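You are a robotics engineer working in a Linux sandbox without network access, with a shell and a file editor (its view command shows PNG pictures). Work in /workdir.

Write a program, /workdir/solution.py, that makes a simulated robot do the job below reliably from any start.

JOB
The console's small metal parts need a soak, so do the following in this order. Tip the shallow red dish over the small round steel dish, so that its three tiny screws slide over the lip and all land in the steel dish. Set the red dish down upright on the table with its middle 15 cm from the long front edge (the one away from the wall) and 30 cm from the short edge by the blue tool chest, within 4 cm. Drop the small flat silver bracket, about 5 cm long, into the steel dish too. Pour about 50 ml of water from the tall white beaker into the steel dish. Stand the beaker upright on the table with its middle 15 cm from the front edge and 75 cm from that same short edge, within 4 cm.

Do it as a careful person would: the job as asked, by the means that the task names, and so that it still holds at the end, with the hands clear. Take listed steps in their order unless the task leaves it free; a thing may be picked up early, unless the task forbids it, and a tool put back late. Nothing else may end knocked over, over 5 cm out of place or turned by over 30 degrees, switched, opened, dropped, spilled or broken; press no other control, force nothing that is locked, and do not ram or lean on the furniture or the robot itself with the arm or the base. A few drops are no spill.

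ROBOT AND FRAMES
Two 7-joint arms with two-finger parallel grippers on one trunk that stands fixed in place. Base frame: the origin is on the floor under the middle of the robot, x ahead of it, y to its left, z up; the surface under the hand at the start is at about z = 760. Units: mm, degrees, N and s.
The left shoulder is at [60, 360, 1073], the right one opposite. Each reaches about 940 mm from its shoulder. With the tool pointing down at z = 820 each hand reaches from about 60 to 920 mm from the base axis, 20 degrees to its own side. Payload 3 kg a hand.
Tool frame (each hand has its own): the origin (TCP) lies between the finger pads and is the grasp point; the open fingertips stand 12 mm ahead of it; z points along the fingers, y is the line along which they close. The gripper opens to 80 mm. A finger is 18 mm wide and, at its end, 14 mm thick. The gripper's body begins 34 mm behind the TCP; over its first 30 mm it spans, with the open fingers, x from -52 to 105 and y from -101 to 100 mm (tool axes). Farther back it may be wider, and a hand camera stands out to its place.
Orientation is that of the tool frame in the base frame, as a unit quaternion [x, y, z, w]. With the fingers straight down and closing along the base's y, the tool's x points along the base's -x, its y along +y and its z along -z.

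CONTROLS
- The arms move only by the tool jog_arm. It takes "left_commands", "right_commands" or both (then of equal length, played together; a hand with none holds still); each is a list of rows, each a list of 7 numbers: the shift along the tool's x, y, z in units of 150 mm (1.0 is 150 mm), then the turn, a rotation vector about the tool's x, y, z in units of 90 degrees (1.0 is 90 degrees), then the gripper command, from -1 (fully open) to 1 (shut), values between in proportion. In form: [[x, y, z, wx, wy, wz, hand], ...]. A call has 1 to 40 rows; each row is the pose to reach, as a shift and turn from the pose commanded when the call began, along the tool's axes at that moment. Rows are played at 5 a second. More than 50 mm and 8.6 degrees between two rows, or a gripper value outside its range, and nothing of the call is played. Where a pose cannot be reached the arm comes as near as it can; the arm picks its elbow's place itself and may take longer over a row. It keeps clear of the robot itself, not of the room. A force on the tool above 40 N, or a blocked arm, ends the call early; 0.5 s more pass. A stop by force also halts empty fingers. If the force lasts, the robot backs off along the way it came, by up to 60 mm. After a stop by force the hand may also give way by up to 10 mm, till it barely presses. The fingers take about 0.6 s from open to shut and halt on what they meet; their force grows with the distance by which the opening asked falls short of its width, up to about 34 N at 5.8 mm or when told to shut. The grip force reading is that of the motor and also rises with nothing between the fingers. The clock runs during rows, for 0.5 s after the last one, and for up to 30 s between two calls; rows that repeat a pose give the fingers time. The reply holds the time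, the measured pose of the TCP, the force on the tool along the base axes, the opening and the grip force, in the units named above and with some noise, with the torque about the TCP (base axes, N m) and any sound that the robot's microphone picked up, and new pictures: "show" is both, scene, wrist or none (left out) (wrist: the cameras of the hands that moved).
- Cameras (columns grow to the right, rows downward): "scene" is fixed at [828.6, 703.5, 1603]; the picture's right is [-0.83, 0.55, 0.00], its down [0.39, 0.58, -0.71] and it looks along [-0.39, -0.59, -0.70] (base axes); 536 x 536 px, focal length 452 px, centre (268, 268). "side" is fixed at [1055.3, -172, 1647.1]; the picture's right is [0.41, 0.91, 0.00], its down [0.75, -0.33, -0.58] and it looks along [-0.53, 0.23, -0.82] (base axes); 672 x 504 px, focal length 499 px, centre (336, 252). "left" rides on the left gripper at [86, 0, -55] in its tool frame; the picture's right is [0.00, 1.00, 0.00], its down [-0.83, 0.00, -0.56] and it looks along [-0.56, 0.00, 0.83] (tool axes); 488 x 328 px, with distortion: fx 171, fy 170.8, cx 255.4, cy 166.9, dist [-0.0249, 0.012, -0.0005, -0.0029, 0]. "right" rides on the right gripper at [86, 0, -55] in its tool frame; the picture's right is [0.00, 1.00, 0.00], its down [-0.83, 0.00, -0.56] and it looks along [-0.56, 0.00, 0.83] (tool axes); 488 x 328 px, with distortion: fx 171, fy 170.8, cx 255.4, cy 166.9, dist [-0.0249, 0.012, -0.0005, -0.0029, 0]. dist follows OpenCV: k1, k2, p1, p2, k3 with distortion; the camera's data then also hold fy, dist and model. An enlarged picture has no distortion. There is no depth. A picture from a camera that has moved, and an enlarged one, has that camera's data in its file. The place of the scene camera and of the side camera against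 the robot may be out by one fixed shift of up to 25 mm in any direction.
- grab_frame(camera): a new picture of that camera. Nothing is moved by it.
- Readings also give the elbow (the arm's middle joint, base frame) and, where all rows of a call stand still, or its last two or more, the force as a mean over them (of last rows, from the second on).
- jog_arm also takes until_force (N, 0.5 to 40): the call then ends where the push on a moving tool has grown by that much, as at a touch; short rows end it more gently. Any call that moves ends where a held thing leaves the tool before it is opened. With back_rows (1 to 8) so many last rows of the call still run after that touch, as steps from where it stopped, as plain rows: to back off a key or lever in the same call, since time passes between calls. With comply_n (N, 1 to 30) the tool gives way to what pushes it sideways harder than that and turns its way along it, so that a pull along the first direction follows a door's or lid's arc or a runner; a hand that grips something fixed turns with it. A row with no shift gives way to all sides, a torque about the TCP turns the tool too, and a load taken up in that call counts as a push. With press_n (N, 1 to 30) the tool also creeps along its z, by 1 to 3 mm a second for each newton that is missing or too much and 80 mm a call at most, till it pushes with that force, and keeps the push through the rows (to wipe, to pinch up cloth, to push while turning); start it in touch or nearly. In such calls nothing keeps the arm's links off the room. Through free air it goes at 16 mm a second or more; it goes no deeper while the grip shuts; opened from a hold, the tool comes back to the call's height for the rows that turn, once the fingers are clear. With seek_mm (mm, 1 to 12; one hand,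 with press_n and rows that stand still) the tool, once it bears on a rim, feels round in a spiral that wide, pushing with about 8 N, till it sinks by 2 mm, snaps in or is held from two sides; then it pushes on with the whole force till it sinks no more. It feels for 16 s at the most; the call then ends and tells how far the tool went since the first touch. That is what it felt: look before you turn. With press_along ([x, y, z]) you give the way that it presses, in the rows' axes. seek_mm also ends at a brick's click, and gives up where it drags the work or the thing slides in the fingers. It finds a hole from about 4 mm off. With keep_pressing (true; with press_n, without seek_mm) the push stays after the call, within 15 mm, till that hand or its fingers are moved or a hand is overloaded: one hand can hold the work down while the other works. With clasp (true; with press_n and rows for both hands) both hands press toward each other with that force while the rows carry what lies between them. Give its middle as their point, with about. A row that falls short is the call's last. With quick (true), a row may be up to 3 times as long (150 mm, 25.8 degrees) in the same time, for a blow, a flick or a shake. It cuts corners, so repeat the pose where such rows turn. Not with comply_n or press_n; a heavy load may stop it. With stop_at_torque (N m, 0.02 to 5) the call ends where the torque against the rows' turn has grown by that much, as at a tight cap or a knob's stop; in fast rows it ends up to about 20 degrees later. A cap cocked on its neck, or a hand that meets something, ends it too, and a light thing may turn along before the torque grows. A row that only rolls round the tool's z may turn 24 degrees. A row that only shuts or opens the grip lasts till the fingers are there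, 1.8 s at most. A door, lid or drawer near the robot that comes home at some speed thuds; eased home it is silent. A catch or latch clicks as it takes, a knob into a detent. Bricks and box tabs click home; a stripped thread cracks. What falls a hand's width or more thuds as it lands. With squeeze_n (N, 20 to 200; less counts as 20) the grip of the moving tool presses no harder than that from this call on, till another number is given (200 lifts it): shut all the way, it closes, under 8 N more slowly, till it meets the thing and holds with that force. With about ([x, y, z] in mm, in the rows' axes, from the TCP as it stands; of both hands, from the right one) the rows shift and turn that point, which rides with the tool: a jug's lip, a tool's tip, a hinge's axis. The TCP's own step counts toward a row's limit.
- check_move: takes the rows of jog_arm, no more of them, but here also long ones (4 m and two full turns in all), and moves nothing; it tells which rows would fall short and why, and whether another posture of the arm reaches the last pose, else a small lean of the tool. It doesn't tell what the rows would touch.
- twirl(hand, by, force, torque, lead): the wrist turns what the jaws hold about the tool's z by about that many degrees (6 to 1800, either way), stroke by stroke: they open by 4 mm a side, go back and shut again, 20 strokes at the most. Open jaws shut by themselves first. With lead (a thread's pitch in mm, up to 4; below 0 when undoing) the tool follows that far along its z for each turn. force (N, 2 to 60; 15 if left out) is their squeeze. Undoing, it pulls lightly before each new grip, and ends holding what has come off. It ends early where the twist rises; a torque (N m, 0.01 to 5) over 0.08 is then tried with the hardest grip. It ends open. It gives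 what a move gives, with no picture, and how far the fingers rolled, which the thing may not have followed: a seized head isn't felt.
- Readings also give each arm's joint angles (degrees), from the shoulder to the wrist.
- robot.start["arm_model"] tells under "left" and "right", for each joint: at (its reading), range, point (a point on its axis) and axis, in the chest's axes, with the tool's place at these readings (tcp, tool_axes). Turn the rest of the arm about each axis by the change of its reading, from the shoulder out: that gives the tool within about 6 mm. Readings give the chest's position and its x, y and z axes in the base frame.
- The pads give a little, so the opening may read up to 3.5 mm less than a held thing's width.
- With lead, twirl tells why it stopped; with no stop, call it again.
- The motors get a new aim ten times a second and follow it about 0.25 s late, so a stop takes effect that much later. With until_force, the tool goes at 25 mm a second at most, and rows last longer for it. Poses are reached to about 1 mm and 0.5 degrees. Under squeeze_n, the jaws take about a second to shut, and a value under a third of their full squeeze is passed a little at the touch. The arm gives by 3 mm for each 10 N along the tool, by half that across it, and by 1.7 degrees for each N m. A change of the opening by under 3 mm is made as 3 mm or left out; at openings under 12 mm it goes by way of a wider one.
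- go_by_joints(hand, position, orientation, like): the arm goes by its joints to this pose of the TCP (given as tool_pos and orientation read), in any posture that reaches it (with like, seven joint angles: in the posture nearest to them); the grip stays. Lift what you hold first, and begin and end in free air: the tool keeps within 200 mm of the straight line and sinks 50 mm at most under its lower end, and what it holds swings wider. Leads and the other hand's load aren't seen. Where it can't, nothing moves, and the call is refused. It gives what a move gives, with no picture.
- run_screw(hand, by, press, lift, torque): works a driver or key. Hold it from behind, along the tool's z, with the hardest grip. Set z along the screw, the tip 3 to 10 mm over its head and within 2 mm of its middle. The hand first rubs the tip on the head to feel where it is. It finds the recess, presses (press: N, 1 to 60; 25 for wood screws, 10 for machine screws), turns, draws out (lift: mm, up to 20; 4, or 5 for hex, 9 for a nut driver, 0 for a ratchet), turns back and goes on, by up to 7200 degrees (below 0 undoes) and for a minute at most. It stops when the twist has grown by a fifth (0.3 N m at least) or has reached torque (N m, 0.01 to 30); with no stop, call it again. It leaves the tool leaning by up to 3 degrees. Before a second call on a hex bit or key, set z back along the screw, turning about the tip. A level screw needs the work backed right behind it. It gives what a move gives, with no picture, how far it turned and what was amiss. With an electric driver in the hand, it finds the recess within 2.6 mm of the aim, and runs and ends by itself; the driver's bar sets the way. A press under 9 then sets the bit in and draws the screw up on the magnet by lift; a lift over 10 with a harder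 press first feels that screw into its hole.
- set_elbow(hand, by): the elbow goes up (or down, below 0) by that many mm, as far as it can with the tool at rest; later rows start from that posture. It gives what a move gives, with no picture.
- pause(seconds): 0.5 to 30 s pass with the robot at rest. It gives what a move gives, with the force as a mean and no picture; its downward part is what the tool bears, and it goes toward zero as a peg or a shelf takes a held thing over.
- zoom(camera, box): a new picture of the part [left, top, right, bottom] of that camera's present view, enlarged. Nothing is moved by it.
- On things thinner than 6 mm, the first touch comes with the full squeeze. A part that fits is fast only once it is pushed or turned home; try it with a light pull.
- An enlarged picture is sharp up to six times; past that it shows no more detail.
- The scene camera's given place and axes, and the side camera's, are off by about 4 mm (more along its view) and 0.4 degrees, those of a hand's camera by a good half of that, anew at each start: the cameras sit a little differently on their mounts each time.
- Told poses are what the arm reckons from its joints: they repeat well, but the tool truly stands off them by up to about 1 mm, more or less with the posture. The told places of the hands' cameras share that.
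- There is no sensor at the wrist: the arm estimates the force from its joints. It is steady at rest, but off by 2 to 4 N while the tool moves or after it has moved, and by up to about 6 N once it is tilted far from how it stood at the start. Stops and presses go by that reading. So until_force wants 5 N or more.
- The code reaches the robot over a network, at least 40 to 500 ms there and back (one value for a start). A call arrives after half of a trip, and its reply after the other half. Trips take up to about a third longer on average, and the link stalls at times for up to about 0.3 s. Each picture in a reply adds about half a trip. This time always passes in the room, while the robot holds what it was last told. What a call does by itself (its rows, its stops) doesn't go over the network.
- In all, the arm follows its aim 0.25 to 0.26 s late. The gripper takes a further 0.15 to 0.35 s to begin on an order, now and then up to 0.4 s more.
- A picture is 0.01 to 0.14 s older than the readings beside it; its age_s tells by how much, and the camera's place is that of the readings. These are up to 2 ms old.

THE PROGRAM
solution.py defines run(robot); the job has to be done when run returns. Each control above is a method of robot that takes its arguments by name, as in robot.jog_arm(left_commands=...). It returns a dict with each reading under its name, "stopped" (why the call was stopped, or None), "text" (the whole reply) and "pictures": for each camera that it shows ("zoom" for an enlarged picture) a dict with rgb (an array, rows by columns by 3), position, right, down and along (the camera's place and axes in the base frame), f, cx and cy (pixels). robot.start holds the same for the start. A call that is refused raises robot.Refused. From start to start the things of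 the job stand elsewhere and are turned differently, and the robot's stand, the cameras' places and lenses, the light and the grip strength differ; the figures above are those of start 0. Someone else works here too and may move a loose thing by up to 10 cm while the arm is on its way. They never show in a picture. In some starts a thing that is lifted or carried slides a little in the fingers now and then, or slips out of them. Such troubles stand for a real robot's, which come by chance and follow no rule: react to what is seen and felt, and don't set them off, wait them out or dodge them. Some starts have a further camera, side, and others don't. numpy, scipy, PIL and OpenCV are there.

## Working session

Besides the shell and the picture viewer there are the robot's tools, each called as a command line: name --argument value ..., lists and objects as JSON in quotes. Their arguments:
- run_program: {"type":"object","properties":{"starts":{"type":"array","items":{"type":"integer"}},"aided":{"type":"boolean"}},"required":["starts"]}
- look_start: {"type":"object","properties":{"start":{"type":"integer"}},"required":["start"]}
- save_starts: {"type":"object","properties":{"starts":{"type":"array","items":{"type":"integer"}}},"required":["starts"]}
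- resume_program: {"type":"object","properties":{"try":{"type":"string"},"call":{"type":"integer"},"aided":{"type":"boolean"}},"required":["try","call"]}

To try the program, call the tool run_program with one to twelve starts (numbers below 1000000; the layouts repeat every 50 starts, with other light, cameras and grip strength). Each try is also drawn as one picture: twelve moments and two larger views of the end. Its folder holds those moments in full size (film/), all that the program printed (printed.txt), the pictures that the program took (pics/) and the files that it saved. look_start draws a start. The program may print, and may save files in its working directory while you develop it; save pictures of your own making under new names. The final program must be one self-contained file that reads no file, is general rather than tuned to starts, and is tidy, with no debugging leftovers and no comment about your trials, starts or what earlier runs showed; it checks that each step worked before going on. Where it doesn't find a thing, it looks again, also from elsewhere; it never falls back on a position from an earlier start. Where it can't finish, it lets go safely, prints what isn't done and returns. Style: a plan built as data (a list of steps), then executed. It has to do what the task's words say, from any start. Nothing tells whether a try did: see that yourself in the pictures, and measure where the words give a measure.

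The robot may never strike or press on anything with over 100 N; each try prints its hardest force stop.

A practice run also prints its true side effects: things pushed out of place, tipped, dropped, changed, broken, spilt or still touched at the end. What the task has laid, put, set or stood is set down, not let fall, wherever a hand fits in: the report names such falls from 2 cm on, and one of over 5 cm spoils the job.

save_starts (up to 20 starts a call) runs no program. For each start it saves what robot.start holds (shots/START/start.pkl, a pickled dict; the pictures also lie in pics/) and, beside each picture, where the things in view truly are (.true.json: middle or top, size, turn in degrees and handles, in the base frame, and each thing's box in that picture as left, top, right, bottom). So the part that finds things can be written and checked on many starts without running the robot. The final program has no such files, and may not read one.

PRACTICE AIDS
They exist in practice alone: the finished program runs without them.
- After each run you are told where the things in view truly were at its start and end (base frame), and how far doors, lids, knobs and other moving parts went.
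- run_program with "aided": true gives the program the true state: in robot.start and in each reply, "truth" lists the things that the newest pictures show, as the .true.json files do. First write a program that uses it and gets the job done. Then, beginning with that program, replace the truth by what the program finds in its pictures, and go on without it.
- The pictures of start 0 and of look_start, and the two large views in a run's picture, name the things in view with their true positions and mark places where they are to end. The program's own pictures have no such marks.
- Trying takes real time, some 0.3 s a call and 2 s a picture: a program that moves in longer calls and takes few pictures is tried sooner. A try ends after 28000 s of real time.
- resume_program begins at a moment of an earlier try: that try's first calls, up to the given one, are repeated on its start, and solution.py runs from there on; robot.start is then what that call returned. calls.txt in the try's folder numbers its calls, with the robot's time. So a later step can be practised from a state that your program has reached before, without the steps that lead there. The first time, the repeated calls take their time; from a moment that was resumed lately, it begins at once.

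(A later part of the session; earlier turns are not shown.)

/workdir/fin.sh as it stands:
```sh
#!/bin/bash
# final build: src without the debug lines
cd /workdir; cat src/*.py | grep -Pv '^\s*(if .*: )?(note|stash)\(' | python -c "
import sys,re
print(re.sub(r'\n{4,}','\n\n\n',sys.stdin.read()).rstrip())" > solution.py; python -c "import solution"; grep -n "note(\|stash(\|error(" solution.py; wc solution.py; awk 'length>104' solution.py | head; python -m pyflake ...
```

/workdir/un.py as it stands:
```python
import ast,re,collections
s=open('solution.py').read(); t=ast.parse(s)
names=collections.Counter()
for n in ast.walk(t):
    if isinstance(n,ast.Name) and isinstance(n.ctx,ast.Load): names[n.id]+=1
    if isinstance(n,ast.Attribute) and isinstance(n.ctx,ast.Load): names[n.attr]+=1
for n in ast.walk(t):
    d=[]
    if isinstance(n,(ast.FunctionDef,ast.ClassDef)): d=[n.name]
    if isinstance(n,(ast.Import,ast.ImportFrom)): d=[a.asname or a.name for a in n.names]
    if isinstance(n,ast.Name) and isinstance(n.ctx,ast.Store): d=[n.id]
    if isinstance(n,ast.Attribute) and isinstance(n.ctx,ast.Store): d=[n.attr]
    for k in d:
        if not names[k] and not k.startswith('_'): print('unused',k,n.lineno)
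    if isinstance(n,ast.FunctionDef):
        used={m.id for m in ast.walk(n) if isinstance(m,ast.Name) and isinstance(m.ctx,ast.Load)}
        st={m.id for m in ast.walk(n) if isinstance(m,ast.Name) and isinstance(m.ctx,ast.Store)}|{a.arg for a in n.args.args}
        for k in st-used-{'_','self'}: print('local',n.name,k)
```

```bash
cd /workdir && cp -r src src_048_screws && rm -r src && cp -r src_046 src && grep -n "SCREW" dev/wrap.py; sed -i 's/, SCREW: "[^"]*"//' dev/wrap.py; grep -n "SCREW" dev/wrap.py; ./fin.sh && python un.py; wc solution.py; sed -n 1,420p solution.py
```

```text
7:_NAMES = {SCREW: 'case screw', RED_DISH: 'screw dish', STEEL_DISH: 'steel rinse dish', BEAKER: 'water beaker', BRACKET: 'drive bracket', 'table': 'work table'}
7:_NAMES = {SCREW: 'case screw', RED_DISH: 'screw dish', STEEL_DISH: 'steel rinse dish', BEAKER: 'water beaker', BRACKET: 'drive bracket', 'table': 'work table'}
 1382  7553 62801 solution.py
python3.13: No module named pyflakes
unused run 1376
 1382  7553 62801 solution.py
"""Put the console's screws and bracket into the steel dish and add 50 ml of water.

The job is the list PLAN at the end of this file. Lengths are in mm, angles in
degrees, and poses are 4 x 4 matrices in the robot's base frame.
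"""
import re
from collections import namedtuple
from contextlib import suppress
from dataclasses import dataclass
from functools import partial
from itertools import product
from operator import attrgetter, itemgetter

import cv2
import numpy as np
from numpy.lib.stride_tricks import sliding_window_view
from numpy.linalg import inv, norm
from scipy import ndimage, optimize
from scipy.spatial.transform import Rotation

TABLE_Z = 760.0


class Setback(Exception):
    """A step did not work this time and may be tried again."""


class OutOfReach(Setback):
    """A hand has no way to where it is wanted."""


class Missing(Setback):
    """A thing is nowhere near where it was last seen."""


# ---------------------------------------------------------------- geometry

def shift(x, y, z):
    pose = np.eye(4)
    pose[:3, 3] = x, y, z
    return pose


def turn(axis, angle):
    pose = np.eye(4)
    pose[:3, :3] = Rotation.from_euler(axis, angle, degrees=True).as_matrix()
    return pose


DOWN = turn("y", 180)


def raised(pose, by):
    return shift(0, 0, by) @ pose


def at_height(pose, z):
    return raised(pose, z - pose[2, 3])


def moved(pose, points):
    return np.asarray(points, float) @ pose[:3, :3].T + pose[:3, 3]


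def xyz(x, y, z):
    return np.stack(np.broadcast_arrays(x, y, z), axis=-1).astype(float)


def around(radius, angle, z=0.0):
    return xyz(radius * np.cos(np.radians(angle)), radius * np.sin(np.radians(angle)), z)


def rotation_between(a, b):
    """The rotation vector that turns pose a into pose b, in a's axes."""
    return Rotation.from_matrix(a[:3, :3].T @ b[:3, :3]).as_rotvec(degrees=True)


def apart(a, b):
    """Distance and angle between two poses."""
    return norm(a[:3, 3] - b[:3, 3]), norm(rotation_between(a, b))


def blend(a, b, share):
    pose = shift(*(a[:3, 3] + share * (b[:3, 3] - a[:3, 3])))
    part = Rotation.from_rotvec(share * rotation_between(a, b), degrees=True)
    pose[:3, :3] = a[:3, :3] @ part.as_matrix()
    return pose


def stepped(start, poses, step, swing):
    """The way from start through the poses, in steps of at most step mm and swing degrees."""
    way = []
    for a, b in zip([start, *poses], poses):
        distance, angle = apart(a, b)
        count = max(1, int(np.ceil(max(distance / step, angle / swing))))
        way += [blend(a, b, (k + 1) / count) for k in range(count)]
    return way


def standing(pose, thing):
    """The thing upright on the table under the pose."""
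    heading = 0 if isinstance(thing, Vessel) else np.degrees(np.arctan2(pose[1, 0], pose[0, 0]))
    return shift(*pose[:2, 3], TABLE_Z + thing.height) @ turn("z", heading)


def gap(a, b):
    """The level distance between two poses."""
    return norm(a[:2, 3] - b[:2, 3])


def box_points(*spans):
    """Points on the faces of a box, given by its spans along x, y and z."""
    axes = [np.linspace(low, high, 2 + int((high - low) / 12)) for low, high in spans]
    points = np.array(list(product(*axes)))
    return points[(points[..., None] == spans).any(axis=(1, 2))]


# ---------------------------------------------------------------- the things

@dataclass(frozen=True)
class Vessel:
    """A round vessel. Its frame lies in the middle of its rim, with z up."""
    name: str
    colour: str
    radius: float
    foot_radius: float
    height: float
    wall: float

    @property
    def flare(self):
        return np.degrees(np.arctan2(self.radius - self.foot_radius, self.height))

    @property
    def deep(self):
        return self.height > self.radius

    @property
    def shallow(self):
        return not self.deep

    def outer(self, depth):
        return self.radius - (self.radius - self.foot_radius) * depth / self.height

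    def inner(self, depth):
        return self.outer(depth) - self.wall

    def outline(self):
        depth = np.linspace(0, self.height, 3 + int(self.height / 10))[:, None]
        return around(self.outer(depth), np.arange(0, 360, 15), -depth).reshape(-1, 3)

    def volume(self, level, tilt=0.0):
        """Millilitres under a surface that meets the wall's low side level mm under the rim."""
        depth = np.linspace(level, self.height - self.wall, 500)
        radius = self.inner(depth)
        chord = self.inner(level) - (depth - level) / max(np.tan(np.radians(tilt)), 1e-9)
        half = np.arccos(np.clip(chord / radius, -1, 1))
        area = radius ** 2 * (half - np.sin(2 * half) / 2)
        return area.mean() * (depth[-1] - depth[0]) / 1000

    def brim_tilt(self, millilitres):
        """The tilt at which so much water just reaches the lip."""
        tilts = np.arange(88, 0, -0.5)
        return np.interp(millilitres, [self.volume(0, tilt) for tilt in tilts], tilts)


@dataclass(frozen=True)
class Plate:
    """A small flat part. Its frame lies in the middle of its top, with x along it."""
    name: str
    length: float
    width: float
    height: float
    shallow = False

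    def outline(self):
        x, y = self.length / 2, self.width / 2
        return box_points((-x, x), (-y, y), (-self.height, 0))


RED_DISH = Vessel("red dish", "red", radius=42, foot_radius=34.3, height=19, wall=1.6)
STEEL_DISH = Vessel("steel dish", "grey", radius=45, foot_radius=42, height=35, wall=1)
BEAKER = Vessel("beaker", "grey", radius=48, foot_radius=44.3, height=130, wall=2.2)
BRACKET = Plate("bracket", length=44, width=14, height=10)


# ---------------------------------------------------------------- pictures

def ramp(value, low, high):
    return np.clip((value - low) / (high - low), 0, 1)


class View:
    """A picture that is read at points in space.

    Its layers hold, per pixel, the tone (log red/green, log green/blue, log green, each
    less that of the table top, which is about brown) and how far the pixel is table, grey or red.
    """

    def __init__(self, picture, tool, opening, brown):
        self.camera, self.tool, self.opening = picture, tool, opening
        self.eye = np.array(picture["position"], float)
        self.axes = np.array([picture[axis] for axis in ("right", "down", "along")], float)
        self.size = np.array(picture["rgb"].shape[1::-1])
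        logs = np.log(cv2.GaussianBlur(np.float32(picture["rgb"]), (0, 0), 0.6) + 8)
        tone = np.dstack([logs[..., 0] - logs[..., 1], logs[..., 1] - logs[..., 2], logs[..., 1]])
        brownish = (abs(tone - brown) < [0.12, 0.15, 0.5]).all(axis=-1)
        self.brown = np.median(tone[brownish], axis=0) if brownish.mean() > 0.1 else brown
        tone -= self.brown
        redder, yellower, lighter = tone.transpose(2, 0, 1)
        table = (abs(redder) < 0.12) & (abs(yellower) < 0.12) & (redder + yellower > -0.17)
        self.layers = {
            "tone": tone,
            "marks": np.tanh((tone - 0.8 * cv2.GaussianBlur(tone, (0, 0), 3)) * np.float32([4, 4, 3])),
            "table": np.float32(table & (lighter > -0.65) & (lighter < 0.55)),
            "grey": ramp(-redder - yellower, 0.15, 0.35) * ramp(redder, -0.6, -0.45)
            * ramp(-redder, 0.02, 0.12),
            "red": ramp(redder - yellower, 0.1, 0.35) * ramp(redder, -0.15, 0.05),
        }

    def corrected(self, offset):
        """This view, with its camera moved by an offset in the tool frame."""
        self.eye = self.camera["position"] + self.tool[:3, :3] @ offset
        return self

    def pixels(self, points):
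        camera = self.camera
        local = (np.asarray(points, float) - self.eye) @ self.axes.T
        depth = np.maximum(local[..., 2], 1.0)
        x, y = local[..., 0] / depth, local[..., 1] / depth
        if camera.get("dist") is not None:
            k1, k2, p1, p2, k3 = camera["dist"]
            r2 = x * x + y * y
            gain = 1 + r2 * (k1 + r2 * (k2 + r2 * k3))
            x, y = (x * gain + 2 * p1 * x * y + p2 * (r2 + 2 * x * x),
                    y * gain + p1 * (r2 + 2 * y * y) + 2 * p2 * x * y)
        return np.stack([camera["cx"] + camera["f"] * x,
                         camera["cy"] + camera.get("fy", camera["f"]) * y], axis=-1)

    def behind_hand(self, points):
        """Which points the camera's own fingers and gripper body hide."""
        hidden = np.zeros(points.shape[:-1], bool)
        eye = moved(inv(self.tool), self.eye)
        rays = moved(inv(self.tool), points) - eye
        for face in (10, -10):
            share = (face - eye[0]) / np.minimum(rays[..., 0], -1e-6)
            y, z = eye[1] + share * rays[..., 1], eye[2] + share * rays[..., 2]
            beside = abs(y) - self.opening / 2
            finger = (z < 16) & (beside > -3) & (beside < 18 + 14 * ramp(-z, 0, 20))
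            hidden |= (share < 1) & (finger | (z < -31 - face / 5))
        return hidden

    def blank_out(self, points):
        """Take the outline of the points out of sight."""
        outline = cv2.convexHull(np.int32(np.clip(self.pixels(points), -5000, 5000)))
        inside = cv2.fillConvexPoly(np.zeros(self.size[::-1], np.uint8), outline, 1) > 0
        for layer in self.layers.values():
            layer[inside] = np.nan

    def read(self, layer, points):
        """A layer's values at a 2-d array of points; NaN where a point is not in sight."""
        where = self.pixels(points)
        lost = ((where < 1) | (where > self.size - 1)).any(axis=-1) | self.behind_hand(points)
        where = np.float32(np.clip(where, 0, self.size) - 0.5)
        values = cv2.remap(self.layers[layer], where[..., 0], where[..., 1], cv2.INTER_LINEAR)
        values[lost] = np.nan
        return values


class Patch:
    """A level rectangle of the room, in square cells."""

    def __init__(self, low, high, cell):
        self.cell = cell
        self.x = np.arange(low[0], high[0], cell)[:, None]
        self.y = np.arange(low[1], high[1], cell)[None, :]

    @classmethod
    def about(cls, pose, reach, cell):
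        return cls(pose[:2, 3] - reach, pose[:2, 3] + reach, cell)

    def points(self, z):
        return xyz(self.x, self.y, z)

    def distances(self, pose):
        return np.hypot(self.x - pose[0, 3], self.y - pose[1, 3])

    def cells(self, points):
        """Row and column of the cells nearest to the points."""
        first, last = (self.x[0, 0], self.y[0, 0]), (self.x.size - 1, self.y.size - 1)
        index = np.clip(np.rint((points[..., :2] - first) / self.cell), 0, last).astype(int)
        return index[..., 0], index[..., 1]

    def offsets(self, reach):
        """The x and y of the cells of a kernel that reaches so far from its middle."""
        count = int(reach / self.cell) + 1
        return np.mgrid[-count:count + 1, -count:count + 1] * self.cell

    def peak(self, score):
        row, column = np.unravel_index(np.argmax(score), score.shape)
        return score[row, column], self.x[row, 0], self.y[0, column]


WORKSPACE = ((100, -800), (1050, 800))
CONTRAST = (3, 3, 1)    # how much a step in each part of the tone counts as an edge


def correlate(image, kernel):
    return cv2.filter2D(np.float32(np.nan_to_num(image)), -1, np.float32(kernel),
                        borderType=cv2.BORDER_CONSTANT)


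def row_means(values):
    """The mean of each row where it is in sight; rows that are hardly in sight count for less."""
    return np.nansum(values, axis=1) / np.maximum(np.isfinite(values).sum(axis=1), 15)


def mean_over(image, mask):
    return correlate(image, mask / mask.sum())


# ---------------------------------------------------------------- finding things

def find_edge(views, angles, span):
    """The table's edge whose inward normal has one of the angles: score, angle and offset.

    The edge is a sharp line behind which lies a wide stretch of table top without such lines.
    """
    offsets = np.arange(-900, 700, 2.0)
    found = []
    for angle in angles:
        points = moved(turn("z", angle), xyz(offsets[:, None], np.arange(*span, 10), TABLE_Z))
        tone = np.hstack([view.read("tone", points) for view in views]) * CONTRAST
        tone = ndimage.gaussian_filter1d(tone, 2, axis=1, truncate=2)
        step = norm(np.roll(tone, 2, axis=0) - np.roll(tone, -2, axis=0), axis=-1)
        sharp = row_means(ramp(step, 0.08, 0.25))
        table = row_means(np.hstack([view.read("table", points) for view in views]))
        lines, top = sliding_window_view([sharp[8:], table[8:]], 90, axis=1)
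        score = ndimage.gaussian_filter1d(sharp, 1.2)[:len(top)] * top.mean(axis=1) - lines.max(axis=1)
        found.append((score.max(), angle, offsets[score.argmax()]))
    return max(found)


def find_table(views):
    """The frame of the table's front right corner: x away from the front edge, y to the left."""
    from_right = sorted(views, key=lambda view: view.eye[1])
    front_score, angle, front = find_edge(from_right[1::3], np.arange(-12, 12.1, 0.25), (-450, 500))
    side_score, _, side = find_edge(from_right[:2], [angle + 90], (-front - 280, -front - 30))
    if min(front_score, side_score) < 0.35:
        raise Setback("the table's edges are not to be seen")
    return turn("z", angle) @ shift(front, side, TABLE_Z)


def best_views(scores):
    """The mean of the three best views' scores in each cell."""
    return np.sort(scores, axis=0)[-3:].mean(axis=0)


def spot_vessel(views, patch, allowed, vessel, ground=shift(0, 0, 0)):
    """Where a round rim of the vessel's size, height and colour shows best: score and pose.

    ground moves the table top to the plane on which the vessel is taken to stand.
    """
    x, y = patch.offsets(vessel.radius + 14)
    radius, bearing = np.hypot(x, y), np.arctan2(y, x)
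    rim = np.exp(-((radius - vessel.radius) / 2.5) ** 2)
    rim /= rim.sum()
    outside = abs(radius - vessel.radius - 9) < 4
    points = moved(ground, patch.points(TABLE_Z + vessel.height))
    scores = []
    for view in views:
        tone = view.read("tone", points) * CONTRAST
        dx, dy = np.gradient(tone, patch.cell, axis=(0, 1))
        energy = (dx * dx + dy * dy).sum(axis=-1) + 0.04 ** 2
        roundness = (correlate((dx * dx - dy * dy).sum(axis=-1) / energy, rim * np.cos(2 * bearing))
                     + correlate((2 * dx * dy).sum(axis=-1) / energy, rim * np.sin(2 * bearing)))
        colour = view.read(vessel.colour, points)
        filled = mean_over(colour, radius < vessel.radius - 2) - 0.7 * mean_over(colour, outside)
        found = np.maximum(roundness, 0) * np.maximum(filled, 0)
        scores.append((found + 3 * ndimage.maximum_filter(found, 3)) / 4)
    best, x, y = patch.peak(best_views(scores) * allowed)
    return best, ground @ shift(x, y, TABLE_Z + vessel.height)


def spot_plate(views, patch, allowed, plate, fine=False):
    """Where a silvery strip of the plate's size lies: score and pose.

    A coarse search also asks for bare table round the strip. A fine one, in a single view,
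    allows for the upright ends, which make the strip look longer.
    """
    x, y = patch.offsets(plate.length / 2 + 20)
    points = patch.points(TABLE_Z + 1)
    ray = points.mean(axis=(0, 1)) - views[0].eye
    overhang = fine * ray * (plate.height - 1) / -ray[2]
    layers = []
    for view in views:
        redder, yellower, lighter = view.read("tone", points).transpose(2, 0, 1)
        shade = np.minimum(ndimage.gaussian_filter(np.nan_to_num(lighter), 10 / patch.cell), 0)
        shaded = (lighter < -0.45) & (abs(redder + 0.06) < 0.18) & (abs(yellower + 0.06) < 0.2)
        bare = np.nan_to_num(np.maximum(view.read("table", points), shaded), nan=0.8)
        layers.append((view.read("grey", points) * ramp(lighter - shade, -0.25, 0.15), bare))
    found = []
    for angle in range(0, 180, 2 if fine else 15):
        extra = overhang @ around(0.5, angle)
        local = moved(shift(-extra, 0, 0) @ turn("z", -angle), xyz(x, y, 0))
        along, across = abs(local[..., 0]) - abs(extra), abs(local[..., 1])
        beyond = np.maximum(along - plate.length / 2, across - plate.width / 2)
        strip = ramp(-beyond, -patch.cell / 2, patch.cell / 2)
        ends = along >= plate.length / 4
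        scores = []
        for silver, bare in layers:
            inside = np.sqrt(abs(mean_over(silver, strip * ends) * mean_over(silver, strip * ~ends)))
            beside = mean_over(silver, (beyond < 6) * (1 - strip))
            alone = 1 if fine else mean_over(bare, abs(beyond - 9) < 3) ** 3
            scores.append(np.maximum(inside - beside, 0) * alone)
        found.append((*patch.peak(best_views(scores) * allowed), angle))
    best, x, y, angle = max(found)
    return best, shift(x, y, TABLE_Z + plate.height) @ turn("z", angle)
```

```bash
cd /workdir && sed -i "s/SCREW: 'case screw', //" dev/wrap.py; grep -c SCREW dev/wrap.py; sed -n 420,960p solution.py
```

```text
0

def fit_rim(view, vessel, guess, may_tilt=False):
    """A vessel's pose, fitted to its rim's outer edge, and the share of the rim that agrees."""
    angles, values = np.arange(0, 360, 2.0), np.zeros(5 if may_tilt else 3)
    contrast = {RED_DISH: (1, -0.5, 0), STEEL_DISH: (-1, -1, 0), BEAKER: (-1, -1, 1)}[vessel]

    def posed(x, y, z, roll=0, pitch=0):
        return guess @ shift(x, y, z) @ turn("xy", (roll, pitch))

    def misfit(values):
        normal, middle = posed(*values)[:3, 2:].T
        hits = view.eye + rays * ((middle - view.eye) @ normal / (rays @ normal))[:, None]
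        return norm(hits - middle, axis=1) - vessel.radius

    for span in (10, 6, 3, 1.5):
        radii, cell = np.linspace(vessel.radius - span, vessel.radius + span, 61, retstep=True)
        ring = moved(posed(*values), around(radii[:, None], angles))
        signal = view.read("tone", ring) @ contrast
        seen = np.flatnonzero(np.isfinite(signal).all(axis=0))
        if len(seen) < len(angles) / 4:
            return guess, 0.0
        rise = ndimage.gaussian_filter1d(signal[:, seen], 0.4 / cell, axis=0, order=1)
        rays = ring[rise.argmin(axis=0), seen] - view.eye
        values = optimize.least_squares(misfit, values, loss="cauchy", f_scale=span / 6).x
    return posed(*values), np.mean(abs(misfit(values)) < 0.5)


def rim_slide(view, vessel, seat, direction):
    """How far along a direction the rim of a held vessel shows off its seat, in the tool frame."""
    slides = np.arange(-4, 0.15 * vessel.height + 14, 0.5)
    rings = around(vessel.inner(0) + np.array([[-0.8], [0.8]]), np.arange(0, 360, 3))
    scores = []
    for aside, swing in product(range(-3, 4), range(-6, 7, 3)):
        held = moved(shift(aside, 0, 0) @ turn("y", swing) @ seat, rings)
        inner, outer = (view.read("tone", moved(view.tool, ring + slides[:, None, None] * direction))
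                        for ring in held)
        scores.append(row_means(np.sqrt(norm((inner - outer) * CONTRAST, axis=-1))))
    return slides[np.max(scores, axis=0).argmax()]


def parts_area(view, vessel, pose):
    """The square millimetres of a dish's smooth floor that show the fine detail of parts."""
    patch = Patch.about(shift(0, 0, 0), vessel.radius, 0.4)
    x, y, floor = patch.x, patch.y, moved(pose, patch.points(2 - vessel.height))
    radius = np.maximum(np.hypot(x, y), patch.cell)
    light = np.nan_to_num(view.read("tone", floor)[..., 2])
    detail = ndimage.gaussian_filter(light, 1) - ndimage.gaussian_filter(light, 4)
    dx, dy = np.gradient(detail, patch.cell)
    along_wall = abs(dx * y - dy * x) / radius
    edges = np.where(radius > 0.68 * vessel.foot_radius, along_wall, np.hypot(dx, dy))
    edges *= radius < vessel.inner(vessel.height)
    return (ndimage.gaussian_filter(edges, 2.5) > 0.04).sum() * patch.cell ** 2


def water_level(view, vessel, pose):
    """How far under the rim the water's dark, bluish line begins on the far wall, or None."""
    away = moved(inv(pose), view.eye)
    angles = np.degrees(np.arctan2(-away[1], -away[0])) + np.arange(-60, 61)
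    depths, cell = np.linspace(8, vessel.height - 12, 1000, retstep=True)
    wall = around(vessel.inner(depths[:, None]), angles, -depths[:, None])
    tone = view.read("tone", moved(pose, wall))
    mouth = away + (wall - away) * (away[2] / (away[2] + depths))[:, None, None]
    tone[norm(mouth, axis=-1) > vessel.inner(0) - 3] = np.nan
    dip = ndimage.gaussian_filter1d(tone @ (2, 1, 1), 0.8 / cell, axis=0, order=2, truncate=6)
    line = np.tanh(10 * np.nan_to_num(dip) / cell ** 2).mean(axis=1)
    return depths[line.argmax()] - 1.3 if line.max() > 0.15 else None


def surface_points(view, neighbours):
    """Points on the clutter: along each sight line, where a neighbouring view shows the same."""
    patch = Patch(view.eye[:2] + (-120, -330), view.eye[:2] + (430, 330), 2.5)
    ground = patch.points(TABLE_Z)
    upward = (view.eye - ground) / (view.eye[2] - TABLE_Z)
    marks = view.read("marks", ground)
    rises = np.arange(0, 200, 5.0)
    costs = []
    for rise in rises:
        sides = []
        for other in neighbours:
            difference = abs(other.read("marks", ground + rise * upward) - marks)
            difference = np.fmin(cv2.transform(difference, np.ones((1, 3))), 0.8)
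            sides.append(sum(cv2.GaussianBlur(difference, (0, 0), blur) for blur in (1.5, 4)))
        costs.append(np.min(sides, axis=0) + 0.3 * np.max(sides, axis=0))
    costs = np.array(costs)
    rise = rises[costs.argmin(axis=0)]
    rival = np.where(abs(rises[:, None, None] - rise) > 15, costs, np.inf).min(axis=0)
    sure = (costs.min(axis=0) < 0.8 * rival) & (view.read("table", ground) < 0.5)
    return (ground + rise[..., None] * upward)[sure]


def measure_relief(sweeps, patch):
    """The clutter's height over the table in each cell, as at least two views find it.

    Plain things give no height. They are taken to rise until the table shows past them.
    """
    maps = []
    for views in sweeps:
        for index, view in enumerate(views):
            neighbours = views[max(index - 1, 0):index] + views[index + 1:index + 2]
            points = surface_points(view, neighbours)
            see_through = sum(other.read("table", points[None])[0] > 0.9 for other in views)
            points = points[see_through < 2]
            heights = np.zeros((patch.x.size, patch.y.size))
            np.maximum.at(heights, patch.cells(points), points[:, 2] - TABLE_Z)
            maps.append(ndimage.grey_closing(heights, 3))
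    measured = ndimage.grey_closing(ndimage.median_filter(np.sort(maps, axis=0)[-2], 3), 5)
    solid, assumed = ndimage.minimum_filter(measured, 3) < 10, 0
    for rise in range(0, 55, 5):
        table = np.array([view.read("table", patch.points(TABLE_Z + rise))
                          for views in sweeps for view in views])
        solid &= ((table > 0.9).sum(axis=0) == 0) & (np.isfinite(table).sum(axis=0) > 1)
        assumed += 5 * solid
    return np.maximum(measured, ndimage.grey_opening(ndimage.median_filter(assumed, 3), 4))


# ---------------------------------------------------------------- the hands

CAMERA = shift(86, 0, -55)
HAND_BODY = np.vstack([
    box_points((-26, 26), (-101, 101), (-100, -35)),    # gripper
    box_points((-52, -26), (-20, 20), (-100, -35)),     # its connector
    box_points((26, 105), (-22, 22), (-110, -46)),      # camera
    *(around(radius, np.arange(0, 360, 6), z)           # wrist links, to whichever side they stand
      for radius, z in product((50, 70, 90, 110, 130), (-155, -205, -255))),
])
REST_POSTURE = [-15, -27, 0, 136, 0, 71, -100]          # joint angles, with the elbow up


def camera_at(eye, heading, pitch):
    """The tool pose that puts its camera at eye; with more pitch it looks more steeply down."""
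    return shift(*eye) @ turn("z", heading) @ DOWN @ turn("y", pitch) @ inv(CAMERA)


class Hand:
    """One arm with its gripper and camera.

    pose is what the tool was last told and seat the pose of its load in the tool frame.
    slid is how far the load has slid in the fingers, and brown how this camera shows the table.
    """

    def __init__(self, robot, side):
        self.robot, self.side, self.reply = robot, side, robot.start
        self.outward = 1 if side == "left" else -1
        self.shoulder = np.array([60, 360 * self.outward, 1073])
        self.rest = shift(450, 480 * self.outward, 1140) @ turn("z", -85 * self.outward) @ DOWN
        self.pose = self.measured()
        self.aperture = 80.0
        self.camera_offset, self.brown = np.zeros(3), np.zeros(3)
        self.load = self.seat = self.slid = None

    def reading(self, name):
        return self.reply[f"{self.side}_{name}"]

    def measured(self):
        pose = shift(*self.reading("tool_pos"))
        pose[:3, :3] = Rotation.from_quat(self.reading("orientation")).as_matrix()
        return pose

    def hull(self, aperture=None):
        """Points on the hand and its load in the tool frame."""
        half = (aperture or self.reading("opening")) / 2
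        parts = [HAND_BODY, box_points((-9, 9), (-half - 14, half + 14), (-20, 12)),
                 box_points((-10, 10), (-half - 24, half + 24), (-35, -20))]
        if self.load:
            parts.append(moved(self.seat, self.load.outline()))
        return np.vstack(parts)

    def strain(self, pose):
        """By how many mm the pose stretches or folds the arm beyond what is easy."""
        x, y, z = moved(inv(pose), self.shoulder)
        stretch = np.hypot(np.hypot(x, y) - 88, z + 207)
        wrist = moved(pose, (0, 0, -207)) - self.shoulder
        return np.inf if stretch > 725 else max(stretch - 670, 340 - norm(wrist[:2]), 0)

    def wrist_bend(self, pose):
        """About the angle between forearm and tool; a nearly straight wrist locks up."""
        x, y, z = moved(pose, (0, 0, -207)) - self.shoulder
        out = np.hypot(x, y) - 60
        slope = np.arccos(min(np.hypot(out, z) / 720, 1)) - np.arctan2(z, out) + 0.1
        forearm = around(np.cos(slope), np.degrees(np.arctan2(y, x)), -np.sin(slope))
        return np.degrees(np.arccos(np.clip(forearm @ pose[:3, 2], -1, 1)))

    def commands(self, way):
        rows, last = [], np.zeros(3)
        for pose in way:
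            short = rotation_between(self.pose, pose)
            long = short * (1 - 360 / max(norm(short), 1e-9))
            last = short if norm(short - last) <= norm(long - last) else long
            offset = moved(inv(self.pose), pose[:3, 3])
            rows.append(np.r_[offset / 150, last / 90, 1 - self.aperture / 40].tolist())
        return {f"{self.side}_commands": rows}

    def first_miss(self, way):
        """The index of the first pose of the way that the arm falls short of, or None."""
        try:
            text = self.robot.check_move(**self.commands(way))["text"]
        except self.robot.Refused:
            return 0
        if "every row is in reach" in text:
            return None
        return min(map(int, re.findall(r"rows? (\d+)", text)), default=1) - 1

    def play(self, rows, **options):
        """Go through the poses at five a second; returns why the arm stopped early, or None."""
        for first in range(0, len(rows), 40):
            part = rows[first:first + 40]
            self.reply = self.robot.jog_arm(**self.commands(part), **options)
            distance, angle = apart(part[-1], self.measured())
            on_track = not self.reply["stopped"] and distance < 4 and angle < 1.5
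            self.pose = blend(part[-1], self.measured(), 0.3 if on_track else 1)
            if self.reply["stopped"]:
                break
        if self.load and self.reading("opening") < 0.8:
            raise Setback(f"the {self.load.name} left the fingers")
        return self.reply["stopped"]

    def pace(self):
        """The mm and degrees per row at which the hand travels."""
        return (24, 7) if self.load else (40, 8)

    def move(self, *poses, step=40.0, swing=8.0):
        stopped = self.play(stepped(self.pose, poses, step, swing))
        if stopped or apart(self.pose, poses[-1])[0] > 8:
            raise Setback(stopped or f"the {self.side} hand was held back")

    def feel(self, pose):
        """Move gently until something is touched; returns how far the pose is then still away."""
        for force in (6, 8):
            self.play(stepped(self.pose, [pose], 4, 2), until_force=force)
            if apart(self.pose, pose)[0] < 4:
                break
        return apart(self.pose, pose)[0]

    def grip(self, aperture):
        """Set the fingers; returns their opening."""
        self.aperture = aperture
        if self.play([self.pose] * 3):
            self.play([raised(self.pose, 1)] * 3)
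        return self.reading("opening")

    def twisted(self):
        """Whether the upper arm has rolled far round, as it may bit by bit."""
        return abs(self.reading("joint angles")[2]) > 60

    def raise_elbow(self):
        with suppress(self.robot.Refused):
            self.reply = self.robot.set_elbow(hand=self.side, by=300)
            self.pose = self.measured()

    def swing_to_rest(self):
        """Go by the joints, which undoes any twist of the arm."""
        self.reply = self.robot.go_by_joints(
            hand=self.side, position=self.rest[:3, 3].tolist(), like=REST_POSTURE,
            orientation=Rotation.from_matrix(self.rest[:3, :3]).as_quat().tolist())
        self.pose = self.measured()

    def open_wide(self):
        if self.aperture < 80:
            self.grip(80)

    def view_of(self, picture):
        view = View(picture, self.measured(), self.reading("opening"), self.brown)
        return view.corrected(self.camera_offset)

    def look(self):
        return self.view_of(self.robot.grab_frame(camera=self.side)["pictures"][self.side])

    def learn_brown(self):
        """Take what mostly shows under the hand as the table top."""
        view = self.look()
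        below = view.read("tone", Patch.about(self.pose, 130, 5.0).points(TABLE_Z))
        self.brown = view.brown + np.nanmedian(below, axis=(0, 1))

    def zoom(self, view, pose, reach=52):
        """An enlarged view of what lies round the pose in this camera's present view."""
        where = view.pixels(moved(pose, around(reach, np.arange(0, 360, 30))))
        low = np.clip(where.min(axis=0) - 8, 0, view.size - 30)
        high = np.clip(where.max(axis=0) + 8, low + 30, view.size)
        reply = self.robot.zoom(camera=self.side, box=np.r_[low, high].astype(int).tolist())
        return self.view_of(reply["pictures"]["zoom"])

    def follow_slide(self):
        """Move the seat with a vessel that has slid along the pads."""
        out = -self.seat[:3, 2] * (1, 0, 1)
        out /= norm(out)
        slide = rim_slide(self.look(), self.load, self.seat, out)
        if slide > 4:
            self.seat = shift(*out * slide) @ self.seat
            self.slid += slide


# ---------------------------------------------------------------- the bench

Option = namedtuple("Option", "cost way choice", defaults=[None])

# Ways to hold a camera over a thing: cost, pitch, and how far it stands back.
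STEEP = ((0, 18, 0), (10, 35, 10), (40, 5, 40), (140, -5, 140), (260, -15, 260))
ASLANT = ((0, -5, 140), (20, 25, 140), (120, -15, 260))
OVER_RIM = ((0, 0, 85), (15, 15, 85), (30, 30, 85))


def spot(thing):
    return spot_vessel if isinstance(thing, Vessel) else spot_plate


class Bench:
    """What is known of the table and the things on it, and the hands' ways among them."""

    def __init__(self, robot):
        self.hands = {side: Hand(robot, side) for side in ("right", "left")}
        self.patch = Patch(*WORKSPACE, 5.0)
        self.relief = np.full((self.patch.x.size, self.patch.y.size), 200.0)
        self.table = None
        self.things = [STEEL_DISH, BEAKER, RED_DISH, BRACKET]
        self.places = {}
        self.fallen, self.failed_poses = set(), []
        self.surveys = 0
        self.screws = self.parts = self.water = None

    def other(self, hand):
        return next(other for other in self.hands.values() if other is not hand)

    def on_table(self, points, margin=55):
        return (moved(inv(self.table), points)[..., :2] > margin).all(axis=-1)

    def footprint(self, thing, extra):
        local = moved(inv(self.places[thing]), self.patch.points(TABLE_Z))
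        x, y, _ = np.moveaxis(abs(local), -1, 0)
        if isinstance(thing, Vessel):
            return np.hypot(x, y) < thing.radius + extra
        return (x < thing.length / 2 + extra) & (y < thing.width / 2 + extra)

    def heights(self, leave_out=None):
        things = self.places.keys() - {leave_out}
        tops = (self.footprint(one, 1) * (self.places[one][2, 3] - TABLE_Z) for one in things)
        return np.max([self.relief, *tops], axis=0)

    def cover(self, margin, headroom=0):
        """The heights above which a point keeps about so far from everything.

        headroom is added over the things on the table, for a load that may slide in the fingers.
        """
        disc = np.hypot(*self.patch.offsets(margin)) <= margin + 1
        heights = ndimage.grey_dilation(self.heights(), footprint=disc)
        return TABLE_Z + max(0.6 * margin, 6) + heights + headroom * (heights > 0)

    def lift_needed(self, cover, hull, pose):
        """By how much the pose has to rise for the hull to be above the cover."""
        points = moved(pose, hull)
        return (cover[self.patch.cells(points)] - points[:, 2]).max()

    def room(self, leave_out=None):
        """For cubic cells over the table, the distance from what stands on it; negative inside."""
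        cell = self.patch.cell
        solid = self.heights(leave_out)[..., None] > np.arange(cell / 2, 250, cell)
        outside, inside = (ndimage.distance_transform_edt(part) for part in (~solid, solid))
        return cell * np.where(solid, 0.5 - inside, outside - 0.5)

    def clearance(self, room, hull, poses):
        points = np.vstack([moved(pose, hull) for pose in poses])
        first = self.patch.x[0, 0], self.patch.y[0, 0], TABLE_Z + self.patch.cell / 2
        cells = (points - first).T / self.patch.cell
        return ndimage.map_coordinates(room, cells, order=1, mode="nearest").min()

    def awkwardness(self, hand, room, hull, poses):
        """A cost that grows as the poses crowd the clutter, strain the arm or have failed before."""
        clearance = self.clearance(room, hull, poses)
        crowding = 5 * np.exp(-clearance / 8) if clearance > -7 else np.inf
        failures = sum(max(apart(poses[-1], failed)) < 25 for failed in self.failed_poses)
        strain = max(map(hand.strain, poses)) / 30 + apart(poses[0], DOWN)[1] / 90
        return crowding + strain + 3 * failures ** 2

    def routes(self, hand, goal, near_cover, cover):
        """Ways to the goal, best first, that rise where the covers ask for it.

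        An empty hand stays high and a load stays low. near_cover holds close to the two ends.
        """
        start, hull = hand.pose, hand.hull()
        level = (min if hand.load else max)(start[2, 3], goal[2, 3])
        ends = at_height(start, level), at_height(goal, level)
        across = np.cross((0, 0, 1), goal[:3, 3] - start[:3, 3]) / max(gap(start, goal), 1)
        spins = (0, 180) if apart(start, goal)[1] > 80 else (0,)
        shares = (0.1, 0.5, 0.9) if hand.load else (0.5,)
        found = []
        for aside, ahead, turned, spin in product((0, 70, -70, 140, -140), shares, shares, spins):
            via = shift(*aside * across) @ blend(*ends, ahead)
            via[:3, :3] = (turn("z", spin) @ blend(*ends, turned))[:3, :3]
            track = stepped(ends[0], [ends[0], via, ends[1]], *hand.pace())
            lifts = [self.lift_needed(near_cover if min(gap(pose, end) for end in ends) < 50 else cover,
                                      hull, pose) for pose in track]
            lifts = ndimage.maximum_filter1d(np.maximum(lifts, 0), 3)
            cost = lifts.max() + lifts.sum() / 10 + 2 * len(track) + abs(aside) / 10
            cost += apart(via, DOWN)[1] / 10 + hand.strain(via)
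            if hand.load and not self.on_table((via @ hand.seat)[:3, 3]):
                cost += 200
            found.append(Option(cost, [*map(raised, track, lifts), goal]))
        return [option.way for option in sorted(found, key=attrgetter("cost"))]

    def approach(self, hand, options):
        """Go to the first pose of the cheapest option whose way is in reach; returns its choice."""
        covers = [self.cover(margin, 11) if hand.load else self.cover(25) for margin in (0, 15)]
        feasible = [option for option in options if np.isfinite(option.cost)]
        for option in sorted(feasible, key=attrgetter("cost"))[:60]:
            for route in self.routes(hand, option.way[0], *covers)[:4]:
                samples = route[::-1 - len(route) // 24][::-1]
                miss = hand.first_miss(samples + option.way[1:])
                if miss is None:
                    step, swing = hand.pace()
                    hand.move(*route, step=1.2 * step, swing=1.05 * swing)
                    return option.choice
                if miss >= len(samples):
                    break
        raise OutOfReach(f"the {hand.side} hand finds no clear way within its reach")

    def withdraw(self, hand):
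        """Take an empty hand to its rest, from where it overlooks the middle of the table."""
        if apart(hand.pose, hand.rest)[0] > 10:
            try:
                self.approach(hand, [Option(0, [hand.rest])])
            except OutOfReach:    # a joint is at its end
                hand.play(stepped(hand.pose, [at_height(hand.pose, hand.rest[2, 3])], *hand.pace()))
                hand.swing_to_rest()
            hand.open_wide()
            if abs(np.subtract(hand.reading("joint angles"), REST_POSTURE)).max() > 40:
                with suppress(hand.robot.Refused):
                    hand.swing_to_rest()

    def send(self, hand, options_for):
        """Approach with an empty hand or, if it can't, with the other: that hand and its choice."""
        self.withdraw(self.other(hand))
        if hand.twisted():
            self.withdraw(hand)
        for _ in range(2):    # from where it is, then from its rest
            with suppress(OutOfReach):
                return hand, self.approach(hand, options_for(hand))
            self.withdraw(hand)
        hand = self.other(hand)
        return hand, self.approach(hand, options_for(hand))

    def allowed(self, thing, patch):
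        """The cells where the thing may be: on the table and not where another vessel is."""
        free = self.on_table(patch.points(TABLE_Z), 10)
        for other in self.places.keys() - {thing}:
            if isinstance(other, Vessel):
                free &= patch.distances(self.places[other]) > other.radius
        return free

    def unobstructed(self, view, looker):
        """The view without the loads and the other hand."""
        view.blank_out(moved(self.other(looker).pose, HAND_BODY[HAND_BODY[:, 2] > -120]))
        for hand in self.hands.values():
            if hand.load:
                view.blank_out(moved(hand.pose @ hand.seat, hand.load.outline() * 1.05))
        return view

    def sight(self, hand, thing, reach=25):
        """Look, without moving, within reach of the thing's last place: the close view, or None."""
        wide = self.unobstructed(hand.look(), hand)
        last = self.places[thing]
        if last[2, 3] > TABLE_Z + thing.height + 1:    # it lies on something else
            close = self.unobstructed(hand.zoom(wide, last), hand)
            pose, score = fit_rim(close, thing, last, may_tilt=True)
            if score > 0.5:
                self.places[thing] = pose
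                return close
        patch = Patch.about(last, reach + 70, 2.0)
        allowed = self.allowed(thing, patch) & (patch.distances(last) < reach)
        score, pose = spot(thing)([wide], patch, allowed, thing)
        if score < 0.05:
            return None
        close = self.unobstructed(hand.zoom(wide, pose), hand)
        if isinstance(thing, Vessel):
            fitted, score = fit_rim(close, thing, pose)
            middle = fitted[:3, 3]
            scale = (pose[2, 3] - close.eye[2]) / (middle[2] - close.eye[2])
            pose = shift(*close.eye + scale * (middle - close.eye))
            found = score > 0.5 and abs(pose[2, 3] - middle[2]) < 20
        else:
            patch = Patch.about(pose, 55, 0.5)
            score, pose = spot_plate([close], patch, patch.distances(pose) < 14, thing, fine=True)
            if apart(pose, last)[1] > 90:
                pose = pose @ turn("z", 180)
            found = score > 0.3
        if not found:
            return None
        self.places[thing] = pose
        return close

    def confirm(self, hand, thing):
        """Make sure with either camera that the thing has stayed put; returns where it shows."""
        place = self.places[thing]
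        for looker in (hand, self.other(hand)):
            if self.sight(looker, thing):
                shown, self.places[thing] = self.places[thing], place
                if max(apart(shown, place)) < 13:
                    return shown
        raise Setback(f"the {thing.name} is no longer at its place")

    def lookouts(self, thing, height, stances, hand, headings=range(-90, 91, 30)):
        """Poses that look at the thing from that height, or higher where clutter is in the way."""
        place, cover, hull = self.places[thing][:3, 3], self.cover(25), hand.hull(80)
        for heading, (cost, pitch, back) in product(headings, stances):
            pose = camera_at(place + around(-back, heading, height), heading, pitch)
            pose = raised(pose, max(self.lift_needed(cover, hull, pose), 0))
            yield Option(cost + hand.strain(pose) + apart(hand.pose, pose)[1] / 5, [pose], heading)

    def inspect(self, hand, thing):
        """The close view of the thing from above; failing that, from higher up and from aside."""
        if thing in self.fallen and thing.shallow:
            self.find_fallen(hand, thing)
        for height, stances in ((230, STEEP), (360, STEEP), (260, ASLANT)):
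            hand, _ = self.send(hand, partial(self.lookouts, thing, height, stances))
            view = self.sight(hand, thing) or self.sight(hand, thing, reach=0.6 * height)
            if view:
                return view
        raise Missing(f"the {thing.name} is not to be seen")

    def find_fallen(self, hand, dish):
        """Look from two sides for a dish that has fallen and may lie on something, or aslant."""
        last, views = standing(self.places[dish], dish), []
        for headings in ((-90, -60, -40), (30, 60, 90)):
            hand, _ = self.send(hand, partial(self.lookouts, dish, 220, OVER_RIM, headings=headings))
            hand.open_wide()
            views.append(hand.zoom(hand.look(), last, reach=130))
        patch = Patch.about(last, 140, 2.5)
        allowed, leans = self.allowed(dish, patch), range(-30, 31, 10)
        grounds = (raised(last @ turn("xy", lean) @ inv(last), rise)
                   for rise, *lean in product(range(-24, 61, 6), leans, leans) if norm(lean) < 37)
        _, pose = max((spot_vessel(views, patch, allowed, dish, ground) for ground in grounds),
                      key=itemgetter(0))
        pose, _ = max((fit_rim(view, dish, pose, may_tilt=True) for view in views), key=itemgetter(1))
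        self.places[dish] = pose if pose[2, 3] > last[2, 3] + 6 else standing(pose, dish)


# ---------------------------------------------------------------- taking hold and letting go

Grasp = namedtuple("Grasp", "cost tool seat aperture")


def rim_grasps(vessel):
    """Pinches of the wall, with the tool's pose in the vessel's frame.
```

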